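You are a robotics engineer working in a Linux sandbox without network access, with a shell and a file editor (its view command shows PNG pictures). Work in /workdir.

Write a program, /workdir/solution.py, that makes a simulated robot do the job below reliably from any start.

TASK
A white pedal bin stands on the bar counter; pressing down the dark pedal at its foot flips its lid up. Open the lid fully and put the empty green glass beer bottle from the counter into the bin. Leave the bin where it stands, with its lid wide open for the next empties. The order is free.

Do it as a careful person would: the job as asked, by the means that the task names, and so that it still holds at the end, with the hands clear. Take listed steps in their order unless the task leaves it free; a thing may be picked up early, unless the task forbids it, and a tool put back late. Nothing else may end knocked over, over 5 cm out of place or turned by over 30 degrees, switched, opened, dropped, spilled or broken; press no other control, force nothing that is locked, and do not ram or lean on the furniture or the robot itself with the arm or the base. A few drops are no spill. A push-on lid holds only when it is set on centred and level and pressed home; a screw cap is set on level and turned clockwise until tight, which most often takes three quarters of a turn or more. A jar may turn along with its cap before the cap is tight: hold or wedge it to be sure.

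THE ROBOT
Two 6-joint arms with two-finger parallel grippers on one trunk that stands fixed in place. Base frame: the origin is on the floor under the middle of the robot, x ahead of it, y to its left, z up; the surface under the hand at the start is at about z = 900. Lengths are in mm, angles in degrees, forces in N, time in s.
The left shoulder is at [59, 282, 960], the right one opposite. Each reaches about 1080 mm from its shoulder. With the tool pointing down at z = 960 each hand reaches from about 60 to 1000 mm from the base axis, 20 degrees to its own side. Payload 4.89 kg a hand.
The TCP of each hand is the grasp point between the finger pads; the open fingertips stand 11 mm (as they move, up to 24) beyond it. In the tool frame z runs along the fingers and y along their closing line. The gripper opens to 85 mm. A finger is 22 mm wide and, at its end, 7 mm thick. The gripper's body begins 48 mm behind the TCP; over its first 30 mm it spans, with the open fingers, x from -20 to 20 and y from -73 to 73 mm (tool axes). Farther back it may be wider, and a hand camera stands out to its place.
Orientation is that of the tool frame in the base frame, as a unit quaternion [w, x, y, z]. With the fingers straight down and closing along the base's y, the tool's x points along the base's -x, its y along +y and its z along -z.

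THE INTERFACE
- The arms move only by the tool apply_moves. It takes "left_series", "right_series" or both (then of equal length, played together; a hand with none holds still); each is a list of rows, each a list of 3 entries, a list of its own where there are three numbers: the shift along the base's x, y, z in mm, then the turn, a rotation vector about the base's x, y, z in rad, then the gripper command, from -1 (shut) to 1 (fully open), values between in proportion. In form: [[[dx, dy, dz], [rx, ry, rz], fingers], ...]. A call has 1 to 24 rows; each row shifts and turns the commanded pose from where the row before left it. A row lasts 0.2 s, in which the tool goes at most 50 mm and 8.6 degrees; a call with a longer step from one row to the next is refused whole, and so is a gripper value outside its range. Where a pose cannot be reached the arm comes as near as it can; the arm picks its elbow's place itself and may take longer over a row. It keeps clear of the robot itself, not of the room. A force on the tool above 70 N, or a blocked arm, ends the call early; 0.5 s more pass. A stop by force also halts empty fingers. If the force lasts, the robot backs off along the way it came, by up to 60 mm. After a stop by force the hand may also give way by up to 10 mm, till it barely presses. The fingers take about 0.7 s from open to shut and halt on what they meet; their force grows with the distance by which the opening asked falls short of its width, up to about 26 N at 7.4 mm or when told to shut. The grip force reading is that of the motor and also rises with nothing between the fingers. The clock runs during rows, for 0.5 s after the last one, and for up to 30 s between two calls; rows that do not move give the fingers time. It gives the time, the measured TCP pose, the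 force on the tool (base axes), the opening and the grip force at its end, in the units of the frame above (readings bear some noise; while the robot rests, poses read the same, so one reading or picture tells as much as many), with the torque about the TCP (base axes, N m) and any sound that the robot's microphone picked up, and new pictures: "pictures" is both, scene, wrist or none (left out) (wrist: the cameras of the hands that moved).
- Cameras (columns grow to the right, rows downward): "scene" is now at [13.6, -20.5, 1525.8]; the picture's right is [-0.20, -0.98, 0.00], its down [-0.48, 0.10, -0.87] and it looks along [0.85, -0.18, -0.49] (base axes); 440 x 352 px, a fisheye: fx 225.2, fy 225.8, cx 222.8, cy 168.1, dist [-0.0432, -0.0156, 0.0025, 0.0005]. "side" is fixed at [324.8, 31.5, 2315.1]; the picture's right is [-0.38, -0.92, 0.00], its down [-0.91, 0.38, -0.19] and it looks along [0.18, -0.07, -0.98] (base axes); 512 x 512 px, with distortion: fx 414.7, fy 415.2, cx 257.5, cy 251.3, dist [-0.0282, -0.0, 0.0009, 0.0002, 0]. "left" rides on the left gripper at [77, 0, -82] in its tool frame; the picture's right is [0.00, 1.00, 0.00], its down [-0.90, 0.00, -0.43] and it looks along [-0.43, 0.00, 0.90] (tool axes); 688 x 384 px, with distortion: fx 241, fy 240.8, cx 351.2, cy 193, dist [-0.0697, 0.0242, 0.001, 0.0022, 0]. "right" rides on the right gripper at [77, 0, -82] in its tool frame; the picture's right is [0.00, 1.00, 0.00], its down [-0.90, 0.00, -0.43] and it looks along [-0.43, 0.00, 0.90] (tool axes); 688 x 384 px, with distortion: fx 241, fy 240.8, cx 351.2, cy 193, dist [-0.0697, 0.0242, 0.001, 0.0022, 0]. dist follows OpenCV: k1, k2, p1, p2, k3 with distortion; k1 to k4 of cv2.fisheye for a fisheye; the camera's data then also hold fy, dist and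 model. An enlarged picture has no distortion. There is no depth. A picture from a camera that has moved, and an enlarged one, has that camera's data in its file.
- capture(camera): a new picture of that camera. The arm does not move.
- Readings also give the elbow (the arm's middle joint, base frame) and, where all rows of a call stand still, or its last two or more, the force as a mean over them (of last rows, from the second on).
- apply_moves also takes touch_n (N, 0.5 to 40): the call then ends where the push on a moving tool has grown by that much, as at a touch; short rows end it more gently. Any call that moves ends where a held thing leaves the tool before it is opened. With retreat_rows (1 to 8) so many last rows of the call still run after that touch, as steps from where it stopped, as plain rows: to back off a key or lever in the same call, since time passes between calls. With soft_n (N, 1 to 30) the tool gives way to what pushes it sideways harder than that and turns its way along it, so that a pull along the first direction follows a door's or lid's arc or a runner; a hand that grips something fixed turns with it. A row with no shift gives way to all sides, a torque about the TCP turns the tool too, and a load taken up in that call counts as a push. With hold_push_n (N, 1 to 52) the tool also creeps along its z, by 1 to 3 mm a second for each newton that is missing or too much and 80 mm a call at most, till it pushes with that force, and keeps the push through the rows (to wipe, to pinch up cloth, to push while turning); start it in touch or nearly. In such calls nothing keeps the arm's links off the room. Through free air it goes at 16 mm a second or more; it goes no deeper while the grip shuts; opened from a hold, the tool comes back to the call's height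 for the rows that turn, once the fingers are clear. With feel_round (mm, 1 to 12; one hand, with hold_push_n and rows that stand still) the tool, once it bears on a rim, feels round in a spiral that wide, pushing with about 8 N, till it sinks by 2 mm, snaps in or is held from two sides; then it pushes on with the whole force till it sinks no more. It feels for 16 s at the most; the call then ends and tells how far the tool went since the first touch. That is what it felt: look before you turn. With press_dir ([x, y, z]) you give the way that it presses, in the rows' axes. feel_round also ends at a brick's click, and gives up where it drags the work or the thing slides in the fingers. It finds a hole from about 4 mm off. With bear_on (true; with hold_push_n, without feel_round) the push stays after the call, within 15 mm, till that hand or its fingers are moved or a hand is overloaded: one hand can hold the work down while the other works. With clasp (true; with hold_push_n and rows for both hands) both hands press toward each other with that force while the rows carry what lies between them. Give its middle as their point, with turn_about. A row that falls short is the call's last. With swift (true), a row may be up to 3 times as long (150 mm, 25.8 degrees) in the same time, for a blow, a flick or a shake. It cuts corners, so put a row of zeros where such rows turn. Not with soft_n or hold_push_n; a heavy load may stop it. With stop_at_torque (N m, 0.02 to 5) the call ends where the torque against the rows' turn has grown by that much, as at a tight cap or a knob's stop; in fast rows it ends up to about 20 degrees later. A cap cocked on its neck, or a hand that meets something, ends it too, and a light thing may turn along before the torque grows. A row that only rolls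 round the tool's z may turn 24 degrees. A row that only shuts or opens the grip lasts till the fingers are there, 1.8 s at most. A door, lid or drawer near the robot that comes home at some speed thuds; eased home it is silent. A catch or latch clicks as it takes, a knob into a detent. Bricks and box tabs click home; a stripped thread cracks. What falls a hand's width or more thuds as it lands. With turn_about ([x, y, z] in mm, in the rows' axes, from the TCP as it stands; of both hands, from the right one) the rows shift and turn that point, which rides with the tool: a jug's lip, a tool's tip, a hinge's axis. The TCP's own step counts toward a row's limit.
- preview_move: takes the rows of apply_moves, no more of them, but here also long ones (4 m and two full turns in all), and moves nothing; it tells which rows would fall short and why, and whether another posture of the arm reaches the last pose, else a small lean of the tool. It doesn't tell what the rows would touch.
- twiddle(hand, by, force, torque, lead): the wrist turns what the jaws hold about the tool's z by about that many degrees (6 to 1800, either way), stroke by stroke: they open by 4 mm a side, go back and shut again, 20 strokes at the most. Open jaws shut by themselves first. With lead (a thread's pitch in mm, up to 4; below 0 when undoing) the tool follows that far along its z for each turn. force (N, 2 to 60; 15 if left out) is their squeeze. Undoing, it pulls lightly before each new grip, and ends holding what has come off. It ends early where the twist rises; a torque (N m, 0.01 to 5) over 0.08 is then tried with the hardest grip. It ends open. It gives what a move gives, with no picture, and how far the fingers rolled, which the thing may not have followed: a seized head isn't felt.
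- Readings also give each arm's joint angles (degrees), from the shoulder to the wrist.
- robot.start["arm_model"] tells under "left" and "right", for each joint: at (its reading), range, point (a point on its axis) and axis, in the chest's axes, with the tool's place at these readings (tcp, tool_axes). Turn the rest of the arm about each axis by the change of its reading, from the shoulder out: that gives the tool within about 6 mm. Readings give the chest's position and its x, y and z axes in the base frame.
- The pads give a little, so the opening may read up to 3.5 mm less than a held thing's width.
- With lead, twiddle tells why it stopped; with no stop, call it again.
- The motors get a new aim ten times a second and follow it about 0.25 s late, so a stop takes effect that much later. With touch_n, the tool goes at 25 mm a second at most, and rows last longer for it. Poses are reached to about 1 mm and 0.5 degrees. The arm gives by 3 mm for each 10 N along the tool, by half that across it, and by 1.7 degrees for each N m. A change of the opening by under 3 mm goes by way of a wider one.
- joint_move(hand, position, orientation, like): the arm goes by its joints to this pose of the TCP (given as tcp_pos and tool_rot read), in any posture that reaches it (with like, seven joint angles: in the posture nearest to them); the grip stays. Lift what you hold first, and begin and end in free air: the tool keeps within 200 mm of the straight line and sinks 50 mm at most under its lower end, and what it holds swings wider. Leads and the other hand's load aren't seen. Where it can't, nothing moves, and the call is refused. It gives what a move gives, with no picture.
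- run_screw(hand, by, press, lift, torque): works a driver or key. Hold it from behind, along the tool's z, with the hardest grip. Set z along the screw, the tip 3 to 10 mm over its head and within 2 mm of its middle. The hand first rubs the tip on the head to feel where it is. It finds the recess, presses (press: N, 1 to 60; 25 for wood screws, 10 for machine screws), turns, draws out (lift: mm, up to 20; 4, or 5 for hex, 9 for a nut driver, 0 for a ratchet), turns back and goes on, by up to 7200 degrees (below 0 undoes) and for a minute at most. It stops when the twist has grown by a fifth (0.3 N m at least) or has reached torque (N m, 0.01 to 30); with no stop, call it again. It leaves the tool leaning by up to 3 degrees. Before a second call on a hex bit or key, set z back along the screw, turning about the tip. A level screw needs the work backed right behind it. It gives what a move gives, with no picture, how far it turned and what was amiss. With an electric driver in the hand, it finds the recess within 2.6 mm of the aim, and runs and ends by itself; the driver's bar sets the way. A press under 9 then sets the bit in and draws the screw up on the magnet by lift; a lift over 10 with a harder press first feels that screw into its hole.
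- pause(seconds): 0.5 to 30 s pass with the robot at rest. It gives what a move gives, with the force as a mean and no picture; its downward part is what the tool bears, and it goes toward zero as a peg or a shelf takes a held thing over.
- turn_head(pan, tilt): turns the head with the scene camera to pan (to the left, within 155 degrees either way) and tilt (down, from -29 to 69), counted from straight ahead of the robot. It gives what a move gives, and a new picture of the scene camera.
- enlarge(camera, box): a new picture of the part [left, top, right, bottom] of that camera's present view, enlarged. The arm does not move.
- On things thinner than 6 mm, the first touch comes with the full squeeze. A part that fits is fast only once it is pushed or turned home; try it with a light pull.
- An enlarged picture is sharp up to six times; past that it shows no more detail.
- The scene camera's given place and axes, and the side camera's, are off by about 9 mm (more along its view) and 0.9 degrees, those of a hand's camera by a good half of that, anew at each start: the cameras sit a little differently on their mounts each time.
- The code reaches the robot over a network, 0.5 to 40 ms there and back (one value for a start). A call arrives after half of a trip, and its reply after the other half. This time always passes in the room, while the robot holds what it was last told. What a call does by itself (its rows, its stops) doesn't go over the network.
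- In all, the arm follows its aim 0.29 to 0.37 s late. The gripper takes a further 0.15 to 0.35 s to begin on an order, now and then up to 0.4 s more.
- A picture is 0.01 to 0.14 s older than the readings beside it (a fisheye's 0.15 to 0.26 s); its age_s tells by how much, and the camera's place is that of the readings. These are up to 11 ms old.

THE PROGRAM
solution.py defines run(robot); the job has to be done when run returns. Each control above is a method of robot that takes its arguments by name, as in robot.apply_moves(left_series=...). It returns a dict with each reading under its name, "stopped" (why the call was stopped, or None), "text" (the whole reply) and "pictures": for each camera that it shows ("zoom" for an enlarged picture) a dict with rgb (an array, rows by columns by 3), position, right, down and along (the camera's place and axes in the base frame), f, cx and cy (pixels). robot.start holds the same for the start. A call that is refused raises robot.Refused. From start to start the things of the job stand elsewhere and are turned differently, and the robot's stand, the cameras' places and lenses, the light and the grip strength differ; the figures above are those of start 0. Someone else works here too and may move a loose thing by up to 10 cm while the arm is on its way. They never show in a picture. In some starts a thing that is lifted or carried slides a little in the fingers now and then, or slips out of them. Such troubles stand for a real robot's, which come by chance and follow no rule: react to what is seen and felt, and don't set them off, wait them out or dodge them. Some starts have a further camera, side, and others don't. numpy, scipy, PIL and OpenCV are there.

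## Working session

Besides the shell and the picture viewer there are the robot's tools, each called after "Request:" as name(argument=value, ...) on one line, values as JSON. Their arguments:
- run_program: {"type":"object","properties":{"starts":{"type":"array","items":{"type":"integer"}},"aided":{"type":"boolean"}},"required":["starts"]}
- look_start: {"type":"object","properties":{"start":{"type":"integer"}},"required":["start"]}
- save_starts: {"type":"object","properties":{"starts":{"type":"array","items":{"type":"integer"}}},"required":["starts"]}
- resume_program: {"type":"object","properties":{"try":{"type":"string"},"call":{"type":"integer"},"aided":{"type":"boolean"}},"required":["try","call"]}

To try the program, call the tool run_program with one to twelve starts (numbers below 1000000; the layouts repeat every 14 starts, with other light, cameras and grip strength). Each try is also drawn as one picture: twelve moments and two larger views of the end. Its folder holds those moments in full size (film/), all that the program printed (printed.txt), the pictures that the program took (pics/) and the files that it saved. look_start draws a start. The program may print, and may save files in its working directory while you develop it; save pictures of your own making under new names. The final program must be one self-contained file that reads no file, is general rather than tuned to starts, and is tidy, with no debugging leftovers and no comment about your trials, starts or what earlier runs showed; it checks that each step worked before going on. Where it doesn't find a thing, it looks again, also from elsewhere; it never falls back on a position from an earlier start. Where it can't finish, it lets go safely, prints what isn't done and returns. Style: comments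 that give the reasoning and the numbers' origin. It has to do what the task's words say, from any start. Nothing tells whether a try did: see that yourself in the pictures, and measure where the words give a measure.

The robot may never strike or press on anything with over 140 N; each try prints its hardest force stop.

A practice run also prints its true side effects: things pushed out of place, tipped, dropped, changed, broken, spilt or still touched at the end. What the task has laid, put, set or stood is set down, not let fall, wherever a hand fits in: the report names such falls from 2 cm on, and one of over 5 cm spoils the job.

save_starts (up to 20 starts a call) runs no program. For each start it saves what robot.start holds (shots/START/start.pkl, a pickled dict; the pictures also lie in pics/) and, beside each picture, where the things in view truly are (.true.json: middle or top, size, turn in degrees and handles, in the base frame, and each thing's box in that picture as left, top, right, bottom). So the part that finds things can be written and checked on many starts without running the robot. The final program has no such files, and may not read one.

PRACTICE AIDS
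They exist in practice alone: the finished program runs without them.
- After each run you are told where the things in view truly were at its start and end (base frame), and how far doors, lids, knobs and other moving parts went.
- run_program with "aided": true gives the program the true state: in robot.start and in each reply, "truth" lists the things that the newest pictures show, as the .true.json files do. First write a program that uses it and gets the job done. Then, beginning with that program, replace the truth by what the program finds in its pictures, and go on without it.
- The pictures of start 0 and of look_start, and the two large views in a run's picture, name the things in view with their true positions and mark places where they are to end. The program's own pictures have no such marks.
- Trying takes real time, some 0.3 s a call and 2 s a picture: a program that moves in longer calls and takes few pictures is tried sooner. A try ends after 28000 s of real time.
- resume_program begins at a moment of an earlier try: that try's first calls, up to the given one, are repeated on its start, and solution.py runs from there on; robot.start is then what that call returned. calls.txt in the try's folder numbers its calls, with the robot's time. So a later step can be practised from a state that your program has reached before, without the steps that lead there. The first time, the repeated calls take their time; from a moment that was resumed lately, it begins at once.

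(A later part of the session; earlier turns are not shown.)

```bash
cd /workdir; mkdir -p dev; cat > dev/summ.py <<'E'
import pickle, json, glob, sys, numpy as np, cv2
for i in range(20):
    s=pickle.load(open(f'shots/{i}/start.pkl','rb'))
    th={}
    for f in glob.glob(f'shots/{i}/pics/*.true.json'):
        for t in json.load(open(f))['things']: th[t['name']]=t
    print(i, list(s['pictures']), s['head pan, tilt'], s['left_tcp_pos'], s['right_tcp_pos'], s['chest position'])
    for n,t in th.items():
        if 'bin' in n or 'bottle' in n or 'pedal' in n:
            print('    ',{k:v for k,v in t.items() if k!='box'})
    print('     others:',[(n,t['centre']) for n,t in th.items() if not('bin' in n or 'beer bottle' in n)])
E
python3 dev/summ.py
python3 - <<'E'
import pickle, numpy as np, cv2
for name,rng in (('a',range(0,9)),('b',range(9,18))):
    ims=[]
    for i in rng:
        s=pickle.load(open(f'/workdir/shots/{i}/start.pkl','rb'))
        im=cv2.resize(s['pictures']['scene']['rgb'][:,:,::-1],(660,528),interpolation=cv2.INTER_CUBIC)
        cv2.putText(im,str(i),(5,25),0,1,(0,255,255),2)
        ims.append(im)
    cv2.imwrite(f'/workdir/dev/scene_{name}.png',np.vstack([np.hstack(ims[k*3:k*3+3]) for k in range(3)]))
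E
```

```text
0 ['scene', 'right', 'left', 'side'] [-11.6, 29.7] [512.7, 282.0, 1229.6] [512.7, -281.8, 1229.4] [0.1, 0.1, 959.9]
     {'name': 'pedal bin lid', 'centre': [729.0, -83.0, 1263.0], 'handles': [[864.0, -69.0, 1251.0]], 'moves': 'turns', 'axis': [0.1, -0.99, 0.0], 'pivot': [604.0, -96.0, 1249.0], 'now': -0.0, 'shut_open': [0.0, 94.0]}
     {'name': 'empty beer bottle', 'centre': [267.0, 10.0, 1014.0], 'size': [60.0, 60.0, 228.0], 'yaw': -16.0, 'tilt': 0, 'foot_top_z': [900.0, 1128.0]}
     {'name': 'pedal bin', 'centre': [728.0, -83.0, 1072.0], 'size': [250.0, 250.0, 345.0], 'yaw': 96.0, 'tilt': 0, 'foot_top_z': [900.0, 1245.0]}
     others: [('paper cup', [543.0, 402.0, 933.0]), ('paper napkins', [659.0, 150.0, 966.0]), ('marker pen', [550.0, 216.0, 909.0]), ('cream bowl', [640.0, 326.0, 928.0]), ('order pad', [413.0, 277.0, 904.0]), ('bar lamp switch', [640.0, -371.0, 919.0]), ('olive money case lid', [599.0, 521.0, 979.0]), ('sticky notes', [505.0, 114.0, 905.0]), ('yellow token tin lid', [438.0, 529.0, 969.0]), ('napkin holder', [659.0, 150.0, 947.0]), ('olive money case', [600.0, 521.0, 935.0]), ('yellow token tin', [439.0, 529.0, 930.0])]
1 ['scene', 'right', 'left', 'side'] [-1.0, 32.4] [512.7, 281.9, 1229.4] [512.8, -281.9, 1229.4] [-0.0, -0.0, 960.0]
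     {'name': 'pedal bin lid', 'centre': [802.0, -163.0, 1263.0], 'handles': [[797.0, -27.0, 1251.0]], 'moves': 'turns', 'axis': [1.0, 0.04, 0.0], 'pivot': [807.0, -289.0, 1249.0], 'now': -0.0, 'shut_open': [0.0, 94.0]}
     {'name': 'empty beer bottle', 'centre': [305.0, -31.0, 1014.0], 'size': [60.0, 60.0, 228.0], 'yaw': -60.0, 'tilt': 0, 'foot_top_z': [900.0, 1128.0]}
     {'name': 'pedal bin', 'centre': [802.0, -164.0, 1072.0], 'size': [250.0, 250.0, 345.0], 'yaw': -178.0, 'tilt': 0, 'foot_top_z': [900.0, 1245.0]}
     others: [('paper cup', [560.0, 352.0, 933.0]), ('olive money case lid', [616.0, 471.0, 979.0]), ('yellow token tin lid', [455.0, 479.0, 969.0]), ('cream bowl', [657.0, 276.0, 928.0]), ('order pad', [430.0, 227.0, 904.0]), ('marker pen', [567.0, 166.0, 909.0]), ('paper napkins', [676.0, 100.0, 966.0]), ('yellow token tin', [456.0, 479.0, 930.0]), ('olive money case', [617.0, 471.0, 935.0]), ('bar lamp switch', [690.0, -421.0, 919.0]), ('sticky notes', [522.0, 64.0, 905.0]), ('napkin holder', [676.0, 100.0, 947.0]), ('cash box lid', [421.0, 637.0, 1005.0])]
2 ['scene', 'right', 'left', 'side'] [-10.6, 16.2] [512.8, 282.0, 1229.6] [512.8, -282.2, 1229.5] [-0.0, -0.2, 960.1]
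     {'name': 'pedal bin lid', 'centre': [750.0, -100.0, 1263.0], 'handles': [[614.0, -100.0, 1251.0]], 'moves': 'turns', 'axis': [0.0, 1.0, 0.0], 'pivot': [876.0, -100.0, 1249.0], 'now': -0.0, 'shut_open': [0.0, 94.0]}
     {'name': 'empty beer bottle', 'centre': [431.0, -414.0, 1014.0], 'size': [60.0, 60.0, 228.0], 'yaw': -37.0, 'tilt': 0, 'foot_top_z': [900.0, 1128.0]}
     {'name': 'pedal bin', 'centre': [751.0, -100.0, 1072.0], 'size': [250.0, 250.0, 345.0], 'yaw': -90.0, 'tilt': 0, 'foot_top_z': [900.0, 1245.0]}
     {'name': 'pedal', 'centre': [601.0, -100.0, 939.0], 'handles': [[598.0, -100.0, 944.0]], 'moves': 'turns', 'axis': [0.0, -1.0, 0.0], 'pivot': [846.0, -100.0, 936.0], 'now': -0.0, 'shut_open': [0.0, 6.0]}
     others: [('paper cup', [572.0, 352.0, 933.0]), ('yellow token tin lid', [467.0, 479.0, 969.0]), ('olive money case lid', [628.0, 471.0, 979.0]), ('order pad', [442.0, 227.0, 904.0]), ('cream bowl', [668.0, 276.0, 928.0]), ('marker pen', [578.0, 166.0, 909.0]), ('pedal', [601.0, -100.0, 939.0]), ('bar lamp switch', [640.0, -421.0, 919.0]), ('paper napkins', [688.0, 100.0, 966.0]), ('yellow token tin', [468.0, 479.0, 930.0]), ('olive money case', [629.0, 471.0, 935.0]), ('sticky notes', [534.0, 64.0, 905.0]), ('napkin holder', [688.0, 100.0, 947.0])]
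3 ['scene', 'right', 'left', 'side'] [-4.8, 20.4] [512.7, 281.8, 1229.3] [512.4, -281.7, 1229.3] [-0.1, 0.1, 959.9]
     {'name': 'pedal bin lid', 'centre': [582.0, -82.0, 1263.0], 'handles': [[447.0, -66.0, 1251.0]], 'moves': 'turns', 'axis': [0.11, 0.99, 0.0], 'pivot': [707.0, -96.0, 1249.0], 'now': -0.0, 'shut_open': [0.0, 94.0]}
     {'name': 'empty beer bottle', 'centre': [388.0, 43.0, 1014.0], 'size': [60.0, 60.0, 228.0], 'yaw': -100.0, 'tilt': 0, 'foot_top_z': [900.0, 1128.0]}
     {'name': 'pedal bin', 'centre': [583.0, -82.0, 1072.0], 'size': [250.0, 250.0, 345.0], 'yaw': -97.0, 'tilt': 0, 'foot_top_z': [900.0, 1245.0]}
     {'name': 'pedal', 'centre': [434.0, -65.0, 939.0], 'handles': [[431.0, -64.0, 944.0]], 'moves': 'turns', 'axis': [-0.11, -0.99, 0.0], 'pivot': [677.0, -93.0, 936.0], 'now': -0.0, 'shut_open': [0.0, 6.0]}
     others: [('paper cup', [557.0, 402.0, 933.0]), ('marker pen', [564.0, 216.0, 909.0]), ('paper napkins', [673.0, 150.0, 966.0]), ('order pad', [427.0, 277.0, 904.0]), ('cream bowl', [654.0, 326.0, 928.0]), ('bar lamp switch', [640.0, -371.0, 919.0]), ('olive money case lid', [613.0, 521.0, 979.0]), ('yellow token tin lid', [452.0, 529.0, 969.0]), ('sticky notes', [519.0, 114.0, 905.0]), ('pedal', [434.0, -65.0, 939.0]), ('napkin holder', [673.0, 150.0, 947.0]), ('yellow token tin', [453.0, 529.0, 930.0]), ('olive money case', [614.0, 521.0, 935.0])]
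4 ['scene', 'right', 'left', 'side'] [-17.8, 16.9] [512.8, 282.0, 1229.5] [512.9, -281.7, 1229.3] [0.0, 0.0, 959.9]
     {'name': 'pedal bin lid', 'centre': [744.0, -100.0, 1263.0], 'handles': [[608.0, -100.0, 1251.0]], 'moves': 'turns', 'axis': [0.0, 1.0, 0.0], 'pivot': [870.0, -100.0, 1249.0], 'now': -0.0, 'shut_open': [0.0, 94.0]}
     {'name': 'empty beer bottle', 'centre': [540.0, -154.0, 1014.0], 'size': [60.0, 60.0, 228.0], 'yaw': -82.0, 'tilt': 0, 'foot_top_z': [900.0, 1128.0]}
     {'name': 'pedal bin', 'centre': [745.0, -100.0, 1072.0], 'size': [250.0, 250.0, 345.0], 'yaw': -90.0, 'tilt': 0, 'foot_top_z': [900.0, 1245.0]}
     {'name': 'pedal', 'centre': [595.0, -100.0, 939.0], 'handles': [[592.0, -100.0, 944.0]], 'moves': 'turns', 'axis': [0.0, -1.0, 0.0], 'pivot': [840.0, -100.0, 936.0], 'now': -0.0, 'shut_open': [0.0, 6.0]}
     others: [('paper cup', [565.0, 352.0, 933.0]), ('yellow token tin lid', [460.0, 479.0, 969.0]), ('olive money case lid', [621.0, 471.0, 979.0]), ('order pad', [436.0, 227.0, 904.0]), ('cream bowl', [662.0, 276.0, 928.0]), ('marker pen', [572.0, 166.0, 909.0]), ('pedal', [595.0, -100.0, 939.0]), ('paper napkins', [681.0, 100.0, 966.0]), ('bar lamp switch', [640.0, -421.0, 919.0]), ('yellow token tin', [461.0, 479.0, 930.0]), ('olive money case', [622.0, 471.0, 935.0]), ('sticky notes', [528.0, 64.0, 905.0]), ('napkin holder', [681.0, 100.0, 947.0])]
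5 ['scene', 'right', 'left', 'side'] [-15.0, 17.2] [512.6, 281.8, 1229.6] [512.7, -281.7, 1229.3] [0.1, 0.1, 960.1]
     {'name': 'pedal bin lid', 'centre': [702.0, -82.0, 1263.0], 'handles': [[838.0, -76.0, 1251.0]], 'moves': 'turns', 'axis': [0.05, -1.0, 0.0], 'pivot': [576.0, -88.0, 1249.0], 'now': -0.0, 'shut_open': [0.0, 94.0]}
     {'name': 'empty beer bottle', 'centre': [424.0, -122.0, 1014.0], 'size': [60.0, 60.0, 228.0], 'yaw': 151.0, 'tilt': 0, 'foot_top_z': [900.0, 1128.0]}
     {'name': 'pedal bin', 'centre': [701.0, -82.0, 1072.0], 'size': [250.0, 250.0, 345.0], 'yaw': 93.0, 'tilt': 0, 'foot_top_z': [900.0, 1245.0]}
     others: [('paper cup', [571.0, 402.0, 933.0]), ('order pad', [441.0, 277.0, 904.0]), ('marker pen', [578.0, 216.0, 909.0]), ('cream bowl', [668.0, 326.0, 928.0]), ('paper napkins', [696.0, 155.0, 966.0]), ('yellow token tin lid', [466.0, 529.0, 969.0]), ('olive money case lid', [627.0, 521.0, 979.0]), ('sticky notes', [533.0, 114.0, 905.0]), ('bar lamp switch', [690.0, -371.0, 919.0]), ('napkin holder', [696.0, 155.0, 947.0]), ('yellow token tin', [467.0, 529.0, 930.0]), ('olive money case', [628.0, 521.0, 935.0])]
6 ['scene', 'right', 'left', 'side'] [4.8, 14.5] [512.7, 281.8, 1229.6] [512.5, -281.7, 1229.2] [0.1, 0.2, 960.1]
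     {'name': 'pedal bin lid', 'centre': [712.0, -50.0, 1263.0], 'handles': [[576.0, -50.0, 1251.0]], 'moves': 'turns', 'axis': [0.0, 1.0, 0.0], 'pivot': [838.0, -50.0, 1249.0], 'now': -0.0, 'shut_open': [0.0, 94.0]}
     {'name': 'empty beer bottle', 'centre': [481.0, -114.0, 1014.0], 'size': [60.0, 60.0, 228.0], 'yaw': 69.0, 'tilt': 0, 'foot_top_z': [900.0, 1128.0]}
     {'name': 'pedal bin', 'centre': [713.0, -50.0, 1072.0], 'size': [250.0, 250.0, 345.0], 'yaw': -90.0, 'tilt': 0, 'foot_top_z': [900.0, 1245.0]}
     {'name': 'pedal', 'centre': [563.0, -50.0, 939.0], 'handles': [[560.0, -50.0, 944.0]], 'moves': 'turns', 'axis': [0.0, -1.0, 0.0], 'pivot': [808.0, -50.0, 936.0], 'now': -0.0, 'shut_open': [0.0, 6.0]}
     others: [('paper cup', [534.0, 402.0, 933.0]), ('paper napkins', [650.0, 150.0, 966.0]), ('marker pen', [541.0, 216.0, 909.0]), ('cream bowl', [631.0, 326.0, 928.0]), ('order pad', [404.0, 277.0, 904.0]), ('bar lamp switch', [640.0, -371.0, 919.0]), ('olive money case lid', [590.0, 521.0, 979.0]), ('sticky notes', [496.0, 114.0, 905.0]), ('napkin holder', [650.0, 150.0, 947.0]), ('yellow token tin lid', [429.0, 529.0, 969.0]), ('pedal', [563.0, -50.0, 939.0]), ('olive money case', [591.0, 521.0, 935.0]), ('yellow token tin', [430.0, 529.0, 930.0])]
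7 ['scene', 'right', 'left', 'side'] [-28.0, 41.7] [512.8, 282.2, 1229.6] [512.5, -281.8, 1229.4] [0.1, 0.1, 960.0]
     {'name': 'pedal bin lid', 'centre': [658.0, -100.0, 1263.0], 'handles': [[522.0, -100.0, 1251.0]], 'moves': 'turns', 'axis': [0.0, 1.0, 0.0], 'pivot': [784.0, -100.0, 1249.0], 'now': -0.0, 'shut_open': [0.0, 94.0]}
     {'name': 'empty beer bottle', 'centre': [420.0, -336.0, 1014.0], 'size': [60.0, 60.0, 228.0], 'yaw': -61.0, 'tilt': 0, 'foot_top_z': [900.0, 1128.0]}
     {'name': 'pedal bin', 'centre': [659.0, -100.0, 1072.0], 'size': [250.0, 250.0, 345.0], 'yaw': -90.0, 'tilt': 0, 'foot_top_z': [900.0, 1245.0]}
     {'name': 'pedal', 'centre': [509.0, -100.0, 939.0], 'handles': [[506.0, -100.0, 944.0]], 'moves': 'turns', 'axis': [0.0, -1.0, 0.0], 'pivot': [754.0, -100.0, 936.0], 'now': -0.0, 'shut_open': [0.0, 6.0]}
     others: [('paper cup', [660.0, 505.0, 943.0]), ('cream bowl', [576.0, 276.0, 928.0]), ('olive money case lid', [536.0, 471.0, 979.0]), ('paper napkins', [596.0, 100.0, 966.0]), ('marker pen', [486.0, 166.0, 909.0]), ('pedal', [509.0, -100.0, 939.0]), ('yellow token tin lid', [375.0, 479.0, 969.0]), ('olive money case', [537.0, 471.0, 935.0]), ('order pad', [350.0, 227.0, 904.0]), ('napkin holder', [596.0, 100.0, 947.0]), ('bar lamp switch', [690.0, -421.0, 919.0]), ('yellow token tin', [376.0, 479.0, 930.0])]
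8 ['scene', 'right', 'left', 'side'] [-7.7, 25.4] [512.5, 281.9, 1229.5] [512.5, -281.9, 1229.3] [-0.2, 0.0, 960.0]
     {'name': 'pedal bin lid', 'centre': [771.0, -85.0, 1263.0], 'handles': [[636.0, -71.0, 1251.0]], 'moves': 'turns', 'axis': [0.1, 0.99, 0.0], 'pivot': [896.0, -98.0, 1249.0], 'now': -0.0, 'shut_open': [0.0, 94.0]}
     {'name': 'empty beer bottle', 'centre': [555.0, -104.0, 1014.0], 'size': [60.0, 60.0, 228.0], 'yaw': 104.0, 'tilt': 0, 'foot_top_z': [900.0, 1128.0]}
     {'name': 'pedal bin', 'centre': [772.0, -85.0, 1072.0], 'size': [250.0, 250.0, 345.0], 'yaw': -96.0, 'tilt': 0, 'foot_top_z': [900.0, 1245.0]}
     {'name': 'pedal', 'centre': [623.0, -69.0, 939.0], 'handles': [[620.0, -69.0, 944.0]], 'moves': 'turns', 'axis': [-0.1, -0.99, 0.0], 'pivot': [866.0, -95.0, 936.0], 'now': -0.0, 'shut_open': [0.0, 6.0]}
     others: [('order pad', [479.0, 277.0, 904.0]), ('paper cup', [609.0, 402.0, 933.0]), ('marker pen', [616.0, 216.0, 909.0]), ('yellow token tin lid', [504.0, 529.0, 969.0]), ('paper napkins', [725.0, 150.0, 966.0]), ('cream bowl', [706.0, 326.0, 928.0]), ('bar lamp switch', [690.0, -371.0, 919.0]), ('sticky notes', [571.0, 114.0, 905.0]), ('pedal', [623.0, -69.0, 939.0]), ('olive money case lid', [665.0, 521.0, 979.0]), ('yellow token tin', [505.0, 529.0, 930.0]), ('napkin holder', [725.0, 150.0, 947.0]), ('olive money case', [666.0, 521.0, 935.0])]
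9 ['scene', 'right', 'left', 'side'] [12.6, 39.3] [512.7, 281.9, 1229.6] [512.8, -282.1, 1229.6] [-0.1, 0.1, 960.1]
     {'name': 'pedal bin lid', 'centre': [697.0, -100.0, 1263.0], 'handles': [[561.0, -100.0, 1251.0]], 'moves': 'turns', 'axis': [0.0, 1.0, 0.0], 'pivot': [823.0, -100.0, 1249.0], 'now': -0.0, 'shut_open': [0.0, 94.0]}
     {'name': 'empty beer bottle', 'centre': [460.0, -100.0, 1014.0], 'size': [60.0, 60.0, 228.0], 'yaw': -9.0, 'tilt': 0, 'foot_top_z': [900.0, 1128.0]}
     {'name': 'pedal bin', 'centre': [698.0, -100.0, 1072.0], 'size': [250.0, 250.0, 345.0], 'yaw': -90.0, 'tilt': 0, 'foot_top_z': [900.0, 1245.0]}
     {'name': 'pedal', 'centre': [548.0, -100.0, 939.0], 'handles': [[545.0, -100.0, 944.0]], 'moves': 'turns', 'axis': [0.0, -1.0, 0.0], 'pivot': [793.0, -100.0, 936.0], 'now': -0.0, 'shut_open': [0.0, 6.0]}
     others: [('paper cup', [519.0, 352.0, 933.0]), ('olive money case lid', [575.0, 471.0, 979.0]), ('cream bowl', [616.0, 276.0, 928.0]), ('marker pen', [526.0, 166.0, 909.0]), ('yellow token tin lid', [414.0, 479.0, 969.0]), ('paper napkins', [644.0, 105.0, 966.0]), ('pedal', [548.0, -100.0, 939.0]), ('order pad', [389.0, 227.0, 904.0]), ('bar lamp switch', [640.0, -421.0, 919.0]), ('olive money case', [576.0, 471.0, 935.0]), ('yellow token tin', [415.0, 479.0, 930.0]), ('napkin holder', [644.0, 105.0, 947.0]), ('sticky notes', [481.0, 64.0, 905.0])]
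10 ['scene', 'right', 'left', 'side'] [-32.3, 26.4] [512.4, 281.8, 1229.4] [512.4, -281.8, 1229.3] [-0.0, -0.0, 960.0]
     {'name': 'pedal bin lid', 'centre': [751.0, -100.0, 1263.0], 'handles': [[615.0, -100.0, 1251.0]], 'moves': 'turns', 'axis': [0.0, 1.0, 0.0], 'pivot': [877.0, -100.0, 1249.0], 'now': -0.0, 'shut_open': [0.0, 94.0]}
     {'name': 'empty beer bottle', 'centre': [540.0, -305.0, 1014.0], 'size': [60.0, 60.0, 228.0], 'yaw': -118.0, 'tilt': 0, 'foot_top_z': [900.0, 1128.0]}
     {'name': 'pedal bin', 'centre': [752.0, -100.0, 1072.0], 'size': [250.0, 250.0, 345.0], 'yaw': -90.0, 'tilt': 0, 'foot_top_z': [900.0, 1245.0]}
     {'name': 'pedal', 'centre': [602.0, -100.0, 939.0], 'handles': [[599.0, -100.0, 944.0]], 'moves': 'turns', 'axis': [0.0, -1.0, 0.0], 'pivot': [847.0, -100.0, 936.0], 'now': -0.0, 'shut_open': [0.0, 6.0]}
     others: [('paper cup', [572.0, 352.0, 933.0]), ('yellow token tin lid', [467.0, 479.0, 969.0]), ('olive money case lid', [628.0, 471.0, 979.0]), ('order pad', [442.0, 227.0, 904.0]), ('cream bowl', [669.0, 276.0, 928.0]), ('marker pen', [579.0, 166.0, 909.0]), ('pedal', [602.0, -100.0, 939.0]), ('paper napkins', [697.0, 105.0, 966.0]), ('yellow token tin', [468.0, 479.0, 930.0]), ('olive money case', [629.0, 471.0, 935.0]), ('bar lamp switch', [690.0, -421.0, 919.0]), ('sticky notes', [534.0, 64.0, 905.0]), ('napkin holder', [697.0, 105.0, 947.0])]
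11 ['scene', 'right', 'left', 'side'] [-19.8, 26.8] [512.8, 282.0, 1229.8] [383.3, -282.0, 1229.6] [0.1, 0.1, 959.9]
     {'name': 'pedal bin lid', 'centre': [545.0, -105.0, 1263.0], 'handles': [[511.0, 27.0, 1251.0]], 'moves': 'turns', 'axis': [0.97, 0.25, 0.0], 'pivot': [576.0, -227.0, 1249.0], 'now': -0.0, 'shut_open': [0.0, 94.0]}
     {'name': 'empty beer bottle', 'centre': [570.0, -326.0, 1014.0], 'size': [60.0, 60.0, 228.0], 'yaw': 102.0, 'tilt': 0, 'foot_top_z': [900.0, 1128.0]}
     {'name': 'pedal bin', 'centre': [545.0, -106.0, 1072.0], 'size': [250.0, 250.0, 345.0], 'yaw': -166.0, 'tilt': 0, 'foot_top_z': [900.0, 1245.0]}
     {'name': 'pedal', 'centre': [508.0, 39.0, 939.0], 'handles': [[507.0, 42.0, 944.0]], 'moves': 'turns', 'axis': [-0.97, -0.25, 0.0], 'pivot': [568.0, -198.0, 936.0], 'now': -0.0, 'shut_open': [0.0, 6.0]}
     others: [('paper cup', [578.0, 402.0, 933.0]), ('order pad', [448.0, 277.0, 904.0]), ('marker pen', [584.0, 216.0, 909.0]), ('paper napkins', [694.0, 150.0, 966.0]), ('cream bowl', [674.0, 326.0, 928.0]), ('yellow token tin lid', [473.0, 529.0, 969.0]), ('sticky notes', [540.0, 114.0, 905.0]), ('olive money case lid', [634.0, 521.0, 979.0]), ('pedal', [508.0, 39.0, 939.0]), ('napkin holder', [694.0, 150.0, 947.0]), ('yellow token tin', [474.0, 529.0, 930.0]), ('olive money case', [635.0, 521.0, 935.0]), ('bar lamp switch', [690.0, -371.0, 919.0])]
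12 ['scene', 'right', 'left', 'side'] [-23.4, 43.4] [512.7, 282.0, 1229.3] [512.8, -282.1, 1229.5] [-0.1, 0.1, 959.9]
     {'name': 'pedal bin lid', 'centre': [736.0, -50.0, 1263.0], 'handles': [[600.0, -50.0, 1251.0]], 'moves': 'turns', 'axis': [0.0, 1.0, 0.0], 'pivot': [862.0, -50.0, 1249.0], 'now': -0.0, 'shut_open': [0.0, 94.0]}
     {'name': 'empty beer bottle', 'centre': [461.0, -53.0, 1014.0], 'size': [60.0, 60.0, 228.0], 'yaw': 106.0, 'tilt': 0, 'foot_top_z': [900.0, 1128.0]}
     {'name': 'pedal bin', 'centre': [737.0, -50.0, 1072.0], 'size': [250.0, 250.0, 345.0], 'yaw': -90.0, 'tilt': 0, 'foot_top_z': [900.0, 1245.0]}
     {'name': 'pedal', 'centre': [587.0, -50.0, 939.0], 'handles': [[584.0, -50.0, 944.0]], 'moves': 'turns', 'axis': [0.0, -1.0, 0.0], 'pivot': [832.0, -50.0, 936.0], 'now': -0.0, 'shut_open': [0.0, 6.0]}
     others: [('paper cup', [558.0, 402.0, 933.0]), ('marker pen', [565.0, 216.0, 909.0]), ('paper napkins', [674.0, 150.0, 966.0]), ('order pad', [428.0, 277.0, 904.0]), ('cream bowl', [655.0, 326.0, 928.0]), ('olive money case lid', [614.0, 521.0, 979.0]), ('yellow token tin lid', [453.0, 529.0, 969.0]), ('sticky notes', [520.0, 114.0, 905.0]), ('bar lamp switch', [690.0, -371.0, 919.0]), ('napkin holder', [674.0, 150.0, 947.0]), ('pedal', [587.0, -50.0, 939.0]), ('yellow token tin', [454.0, 529.0, 930.0]), ('olive money case', [615.0, 521.0, 935.0])]
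13 ['scene', 'right', 'left', 'side'] [-3.2, 24.4] [512.7, 282.0, 1229.5] [512.7, -281.9, 1229.2] [-0.0, 0.1, 960.0]
     {'name': 'pedal bin lid', 'centre': [756.0, -50.0, 1263.0], 'handles': [[620.0, -50.0, 1251.0]], 'moves': 'turns', 'axis': [0.0, 1.0, 0.0], 'pivot': [882.0, -50.0, 1249.0], 'now': -0.0, 'shut_open': [0.0, 94.0]}
     {'name': 'empty beer bottle', 'centre': [479.0, -365.0, 1014.0], 'size': [60.0, 60.0, 228.0], 'yaw': 117.0, 'tilt': 0, 'foot_top_z': [900.0, 1128.0]}
     {'name': 'pedal bin', 'centre': [757.0, -50.0, 1072.0], 'size': [250.0, 250.0, 345.0], 'yaw': -90.0, 'tilt': 0, 'foot_top_z': [900.0, 1245.0]}
     {'name': 'pedal', 'centre': [607.0, -50.0, 939.0], 'handles': [[604.0, -50.0, 944.0]], 'moves': 'turns', 'axis': [0.0, -1.0, 0.0], 'pivot': [852.0, -50.0, 936.0], 'now': -0.0, 'shut_open': [0.0, 6.0]}
     others: [('paper cup', [577.0, 402.0, 933.0]), ('order pad', [447.0, 277.0, 904.0]), ('marker pen', [584.0, 216.0, 909.0]), ('paper napkins', [693.0, 150.0, 966.0]), ('cream bowl', [674.0, 326.0, 928.0]), ('yellow token tin lid', [472.0, 529.0, 969.0]), ('sticky notes', [540.0, 114.0, 905.0]), ('olive money case lid', [633.0, 521.0, 979.0]), ('bar lamp switch', [690.0, -371.0, 919.0]), ('pedal', [607.0, -50.0, 939.0]), ('napkin holder', [693.0, 150.0, 947.0]), ('yellow token tin', [473.0, 529.0, 930.0]), ('olive money case', [634.0, 521.0, 935.0])]
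14 ['scene', 'right', 'left', 'side'] [-27.4, 29.9] [512.5, 281.8, 1229.4] [512.6, -281.8, 1229.3] [0.2, -0.1, 960.2]
     {'name': 'pedal bin lid', 'centre': [729.0, -83.0, 1263.0], 'handles': [[864.0, -69.0, 1251.0]], 'moves': 'turns', 'axis': [0.1, -0.99, 0.0], 'pivot': [604.0, -96.0, 1249.0], 'now': -0.0, 'shut_open': [0.0, 94.0]}
     {'name': 'empty beer bottle', 'centre': [267.0, 10.0, 1014.0], 'size': [60.0, 60.0, 228.0], 'yaw': -16.0, 'tilt': 0, 'foot_top_z': [900.0, 1128.0]}
     {'name': 'pedal bin', 'centre': [728.0, -83.0, 1072.0], 'size': [250.0, 250.0, 345.0], 'yaw': 96.0, 'tilt': 0, 'foot_top_z': [900.0, 1245.0]}
     others: [('paper cup', [543.0, 402.0, 933.0]), ('paper napkins', [659.0, 150.0, 966.0]), ('marker pen', [550.0, 216.0, 909.0]), ('cream bowl', [640.0, 326.0, 928.0]), ('order pad', [413.0, 277.0, 904.0]), ('bar lamp switch', [640.0, -371.0, 919.0]), ('olive money case lid', [599.0, 521.0, 979.0]), ('sticky notes', [505.0, 114.0, 905.0]), ('yellow token tin lid', [438.0, 529.0, 969.0]), ('napkin holder', [659.0, 150.0, 947.0]), ('olive money case', [600.0, 521.0, 935.0]), ('yellow token tin', [439.0, 529.0, 930.0])]
15 ['scene', 'right', 'left', 'side'] [-10.5, 31.3] [512.7, 282.1, 1229.4] [512.8, -281.8, 1229.3] [0.0, 0.0, 960.0]
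     {'name': 'pedal bin lid', 'centre': [802.0, -163.0, 1263.0], 'handles': [[797.0, -27.0, 1251.0]], 'moves': 'turns', 'axis': [1.0, 0.04, 0.0], 'pivot': [807.0, -289.0, 1249.0], 'now': -0.0, 'shut_open': [0.0, 94.0]}
     {'name': 'empty beer bottle', 'centre': [305.0, -31.0, 1014.0], 'size': [60.0, 60.0, 228.0], 'yaw': -60.0, 'tilt': 0, 'foot_top_z': [900.0, 1128.0]}
     {'name': 'pedal bin', 'centre': [802.0, -164.0, 1072.0], 'size': [250.0, 250.0, 345.0], 'yaw': -178.0, 'tilt': 0, 'foot_top_z': [900.0, 1245.0]}
     others: [('paper cup', [560.0, 352.0, 933.0]), ('olive money case lid', [616.0, 471.0, 979.0]), ('yellow token tin lid', [455.0, 479.0, 969.0]), ('cream bowl', [657.0, 276.0, 928.0]), ('order pad', [430.0, 227.0, 904.0]), ('marker pen', [567.0, 166.0, 909.0]), ('paper napkins', [676.0, 100.0, 966.0]), ('yellow token tin', [456.0, 479.0, 930.0]), ('olive money case', [617.0, 471.0, 935.0]), ('bar lamp switch', [690.0, -421.0, 919.0]), ('sticky notes', [522.0, 64.0, 905.0]), ('napkin holder', [676.0, 100.0, 947.0]), ('cash box lid', [421.0, 637.0, 1005.0])]
16 ['scene', 'right', 'left', 'side'] [-6.3, 17.8] [512.8, 281.9, 1229.3] [512.5, -282.1, 1229.6] [0.1, 0.1, 960.1]
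     {'name': 'pedal bin lid', 'centre': [750.0, -100.0, 1263.0], 'handles': [[614.0, -100.0, 1251.0]], 'moves': 'turns', 'axis': [0.0, 1.0, 0.0], 'pivot': [876.0, -100.0, 1249.0], 'now': -0.0, 'shut_open': [0.0, 94.0]}
     {'name': 'empty beer bottle', 'centre': [431.0, -414.0, 1014.0], 'size': [60.0, 60.0, 228.0], 'yaw': -37.0, 'tilt': 0, 'foot_top_z': [900.0, 1128.0]}
     {'name': 'pedal bin', 'centre': [751.0, -100.0, 1072.0], 'size': [250.0, 250.0, 345.0], 'yaw': -90.0, 'tilt': 0, 'foot_top_z': [900.0, 1245.0]}
     {'name': 'pedal', 'centre': [601.0, -100.0, 939.0], 'handles': [[598.0, -100.0, 944.0]], 'moves': 'turns', 'axis': [0.0, -1.0, 0.0], 'pivot': [846.0, -100.0, 936.0], 'now': -0.0, 'shut_open': [0.0, 6.0]}
     others: [('paper cup', [572.0, 352.0, 933.0]), ('yellow token tin lid', [467.0, 479.0, 969.0]), ('olive money case lid', [628.0, 471.0, 979.0]), ('order pad', [442.0, 227.0, 904.0]), ('cream bowl', [668.0, 276.0, 928.0]), ('marker pen', [578.0, 166.0, 909.0]), ('pedal', [601.0, -100.0, 939.0]), ('bar lamp switch', [640.0, -421.0, 919.0]), ('paper napkins', [688.0, 100.0, 966.0]), ('yellow token tin', [468.0, 479.0, 930.0]), ('olive money case', [629.0, 471.0, 935.0]), ('sticky notes', [534.0, 64.0, 905.0]), ('napkin holder', [688.0, 100.0, 947.0])]
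17 ['scene', 'right', 'left', 'side'] [-18.6, 25.9] [512.5, 282.0, 1229.3] [512.4, -281.8, 1229.4] [-0.1, -0.0, 959.9]
     {'name': 'pedal bin lid', 'centre': [582.0, -82.0, 1263.0], 'handles': [[447.0, -66.0, 1251.0]], 'moves': 'turns', 'axis': [0.11, 0.99, 0.0], 'pivot': [707.0, -96.0, 1249.0], 'now': -0.0, 'shut_open': [0.0, 94.0]}
     {'name': 'empty beer bottle', 'centre': [388.0, 43.0, 1014.0], 'size': [60.0, 60.0, 228.0], 'yaw': -100.0, 'tilt': 0, 'foot_top_z': [900.0, 1128.0]}
     {'name': 'pedal bin', 'centre': [583.0, -82.0, 1072.0], 'size': [250.0, 250.0, 345.0], 'yaw': -97.0, 'tilt': 0, 'foot_top_z': [900.0, 1245.0]}
     {'name': 'pedal', 'centre': [434.0, -65.0, 939.0], 'handles': [[431.0, -64.0, 944.0]], 'moves': 'turns', 'axis': [-0.11, -0.99, 0.0], 'pivot': [677.0, -93.0, 936.0], 'now': -0.0, 'shut_open': [0.0, 6.0]}
     others: [('paper cup', [557.0, 402.0, 933.0]), ('marker pen', [564.0, 216.0, 909.0]), ('paper napkins', [673.0, 150.0, 966.0]), ('order pad', [427.0, 277.0, 904.0]), ('cream bowl', [654.0, 326.0, 928.0]), ('bar lamp switch', [640.0, -371.0, 919.0]), ('olive money case lid', [613.0, 521.0, 979.0]), ('yellow token tin lid', [452.0, 529.0, 969.0]), ('sticky notes', [519.0, 114.0, 905.0]), ('pedal', [434.0, -65.0, 939.0]), ('napkin holder', [673.0, 150.0, 947.0]), ('yellow token tin', [453.0, 529.0, 930.0]), ('olive money case', [614.0, 521.0, 935.0])]
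18 ['scene', 'right', 'left', 'side'] [10.3, 36.7] [512.6, 281.9, 1229.4] [512.7, -281.9, 1229.4] [0.2, -0.0, 960.0]
     {'name': 'pedal bin lid', 'centre': [744.0, -100.0, 1263.0], 'handles': [[608.0, -100.0, 1251.0]], 'moves': 'turns', 'axis': [0.0, 1.0, 0.0], 'pivot': [870.0, -100.0, 1249.0], 'now': -0.0, 'shut_open': [0.0, 94.0]}
     {'name': 'empty beer bottle', 'centre': [540.0, -154.0, 1014.0], 'size': [60.0, 60.0, 228.0], 'yaw': -82.0, 'tilt': 0, 'foot_top_z': [900.0, 1128.0]}
     {'name': 'pedal bin', 'centre': [745.0, -100.0, 1072.0], 'size': [250.0, 250.0, 345.0], 'yaw': -90.0, 'tilt': 0, 'foot_top_z': [900.0, 1245.0]}
     {'name': 'pedal', 'centre': [595.0, -100.0, 939.0], 'handles': [[592.0, -100.0, 944.0]], 'moves': 'turns', 'axis': [0.0, -1.0, 0.0], 'pivot': [840.0, -100.0, 936.0], 'now': -0.0, 'shut_open': [0.0, 6.0]}
     others: [('paper cup', [565.0, 352.0, 933.0]), ('yellow token tin lid', [460.0, 479.0, 969.0]), ('olive money case lid', [621.0, 471.0, 979.0]), ('order pad', [436.0, 227.0, 904.0]), ('cream bowl', [662.0, 276.0, 928.0]), ('marker pen', [572.0, 166.0, 909.0]), ('pedal', [595.0, -100.0, 939.0]), ('paper napkins', [681.0, 100.0, 966.0]), ('bar lamp switch', [640.0, -421.0, 919.0]), ('yellow token tin', [461.0, 479.0, 930.0]), ('olive money case', [622.0, 471.0, 935.0]), ('sticky notes', [528.0, 64.0, 905.0]), ('napkin holder', [681.0, 100.0, 947.0])]
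19 ['scene', 'right', 'left', 'side'] [5.4, 31.4] [512.7, 281.9, 1229.5] [512.8, -281.9, 1229.3] [-0.1, -0.1, 960.1]
     {'name': 'pedal bin lid', 'centre': [702.0, -82.0, 1263.0], 'handles': [[838.0, -76.0, 1251.0]], 'moves': 'turns', 'axis': [0.05, -1.0, 0.0], 'pivot': [576.0, -88.0, 1249.0], 'now': -0.0, 'shut_open': [0.0, 94.0]}
     {'name': 'empty beer bottle', 'centre': [424.0, -122.0, 1014.0], 'size': [60.0, 60.0, 228.0], 'yaw': 151.0, 'tilt': 0, 'foot_top_z': [900.0, 1128.0]}
     {'name': 'pedal bin', 'centre': [701.0, -82.0, 1072.0], 'size': [250.0, 250.0, 345.0], 'yaw': 93.0, 'tilt': 0, 'foot_top_z': [900.0, 1245.0]}
     others: [('paper cup', [571.0, 402.0, 933.0]), ('order pad', [441.0, 277.0, 904.0]), ('marker pen', [578.0, 216.0, 909.0]), ('cream bowl', [668.0, 326.0, 928.0]), ('paper napkins', [696.0, 155.0, 966.0]), ('yellow token tin lid', [466.0, 529.0, 969.0]), ('olive money case lid', [627.0, 521.0, 979.0]), ('sticky notes', [533.0, 114.0, 905.0]), ('bar lamp switch', [690.0, -371.0, 919.0]), ('napkin holder', [696.0, 155.0, 947.0]), ('yellow token tin', [467.0, 529.0, 930.0]), ('olive money case', [628.0, 521.0, 935.0])]
```

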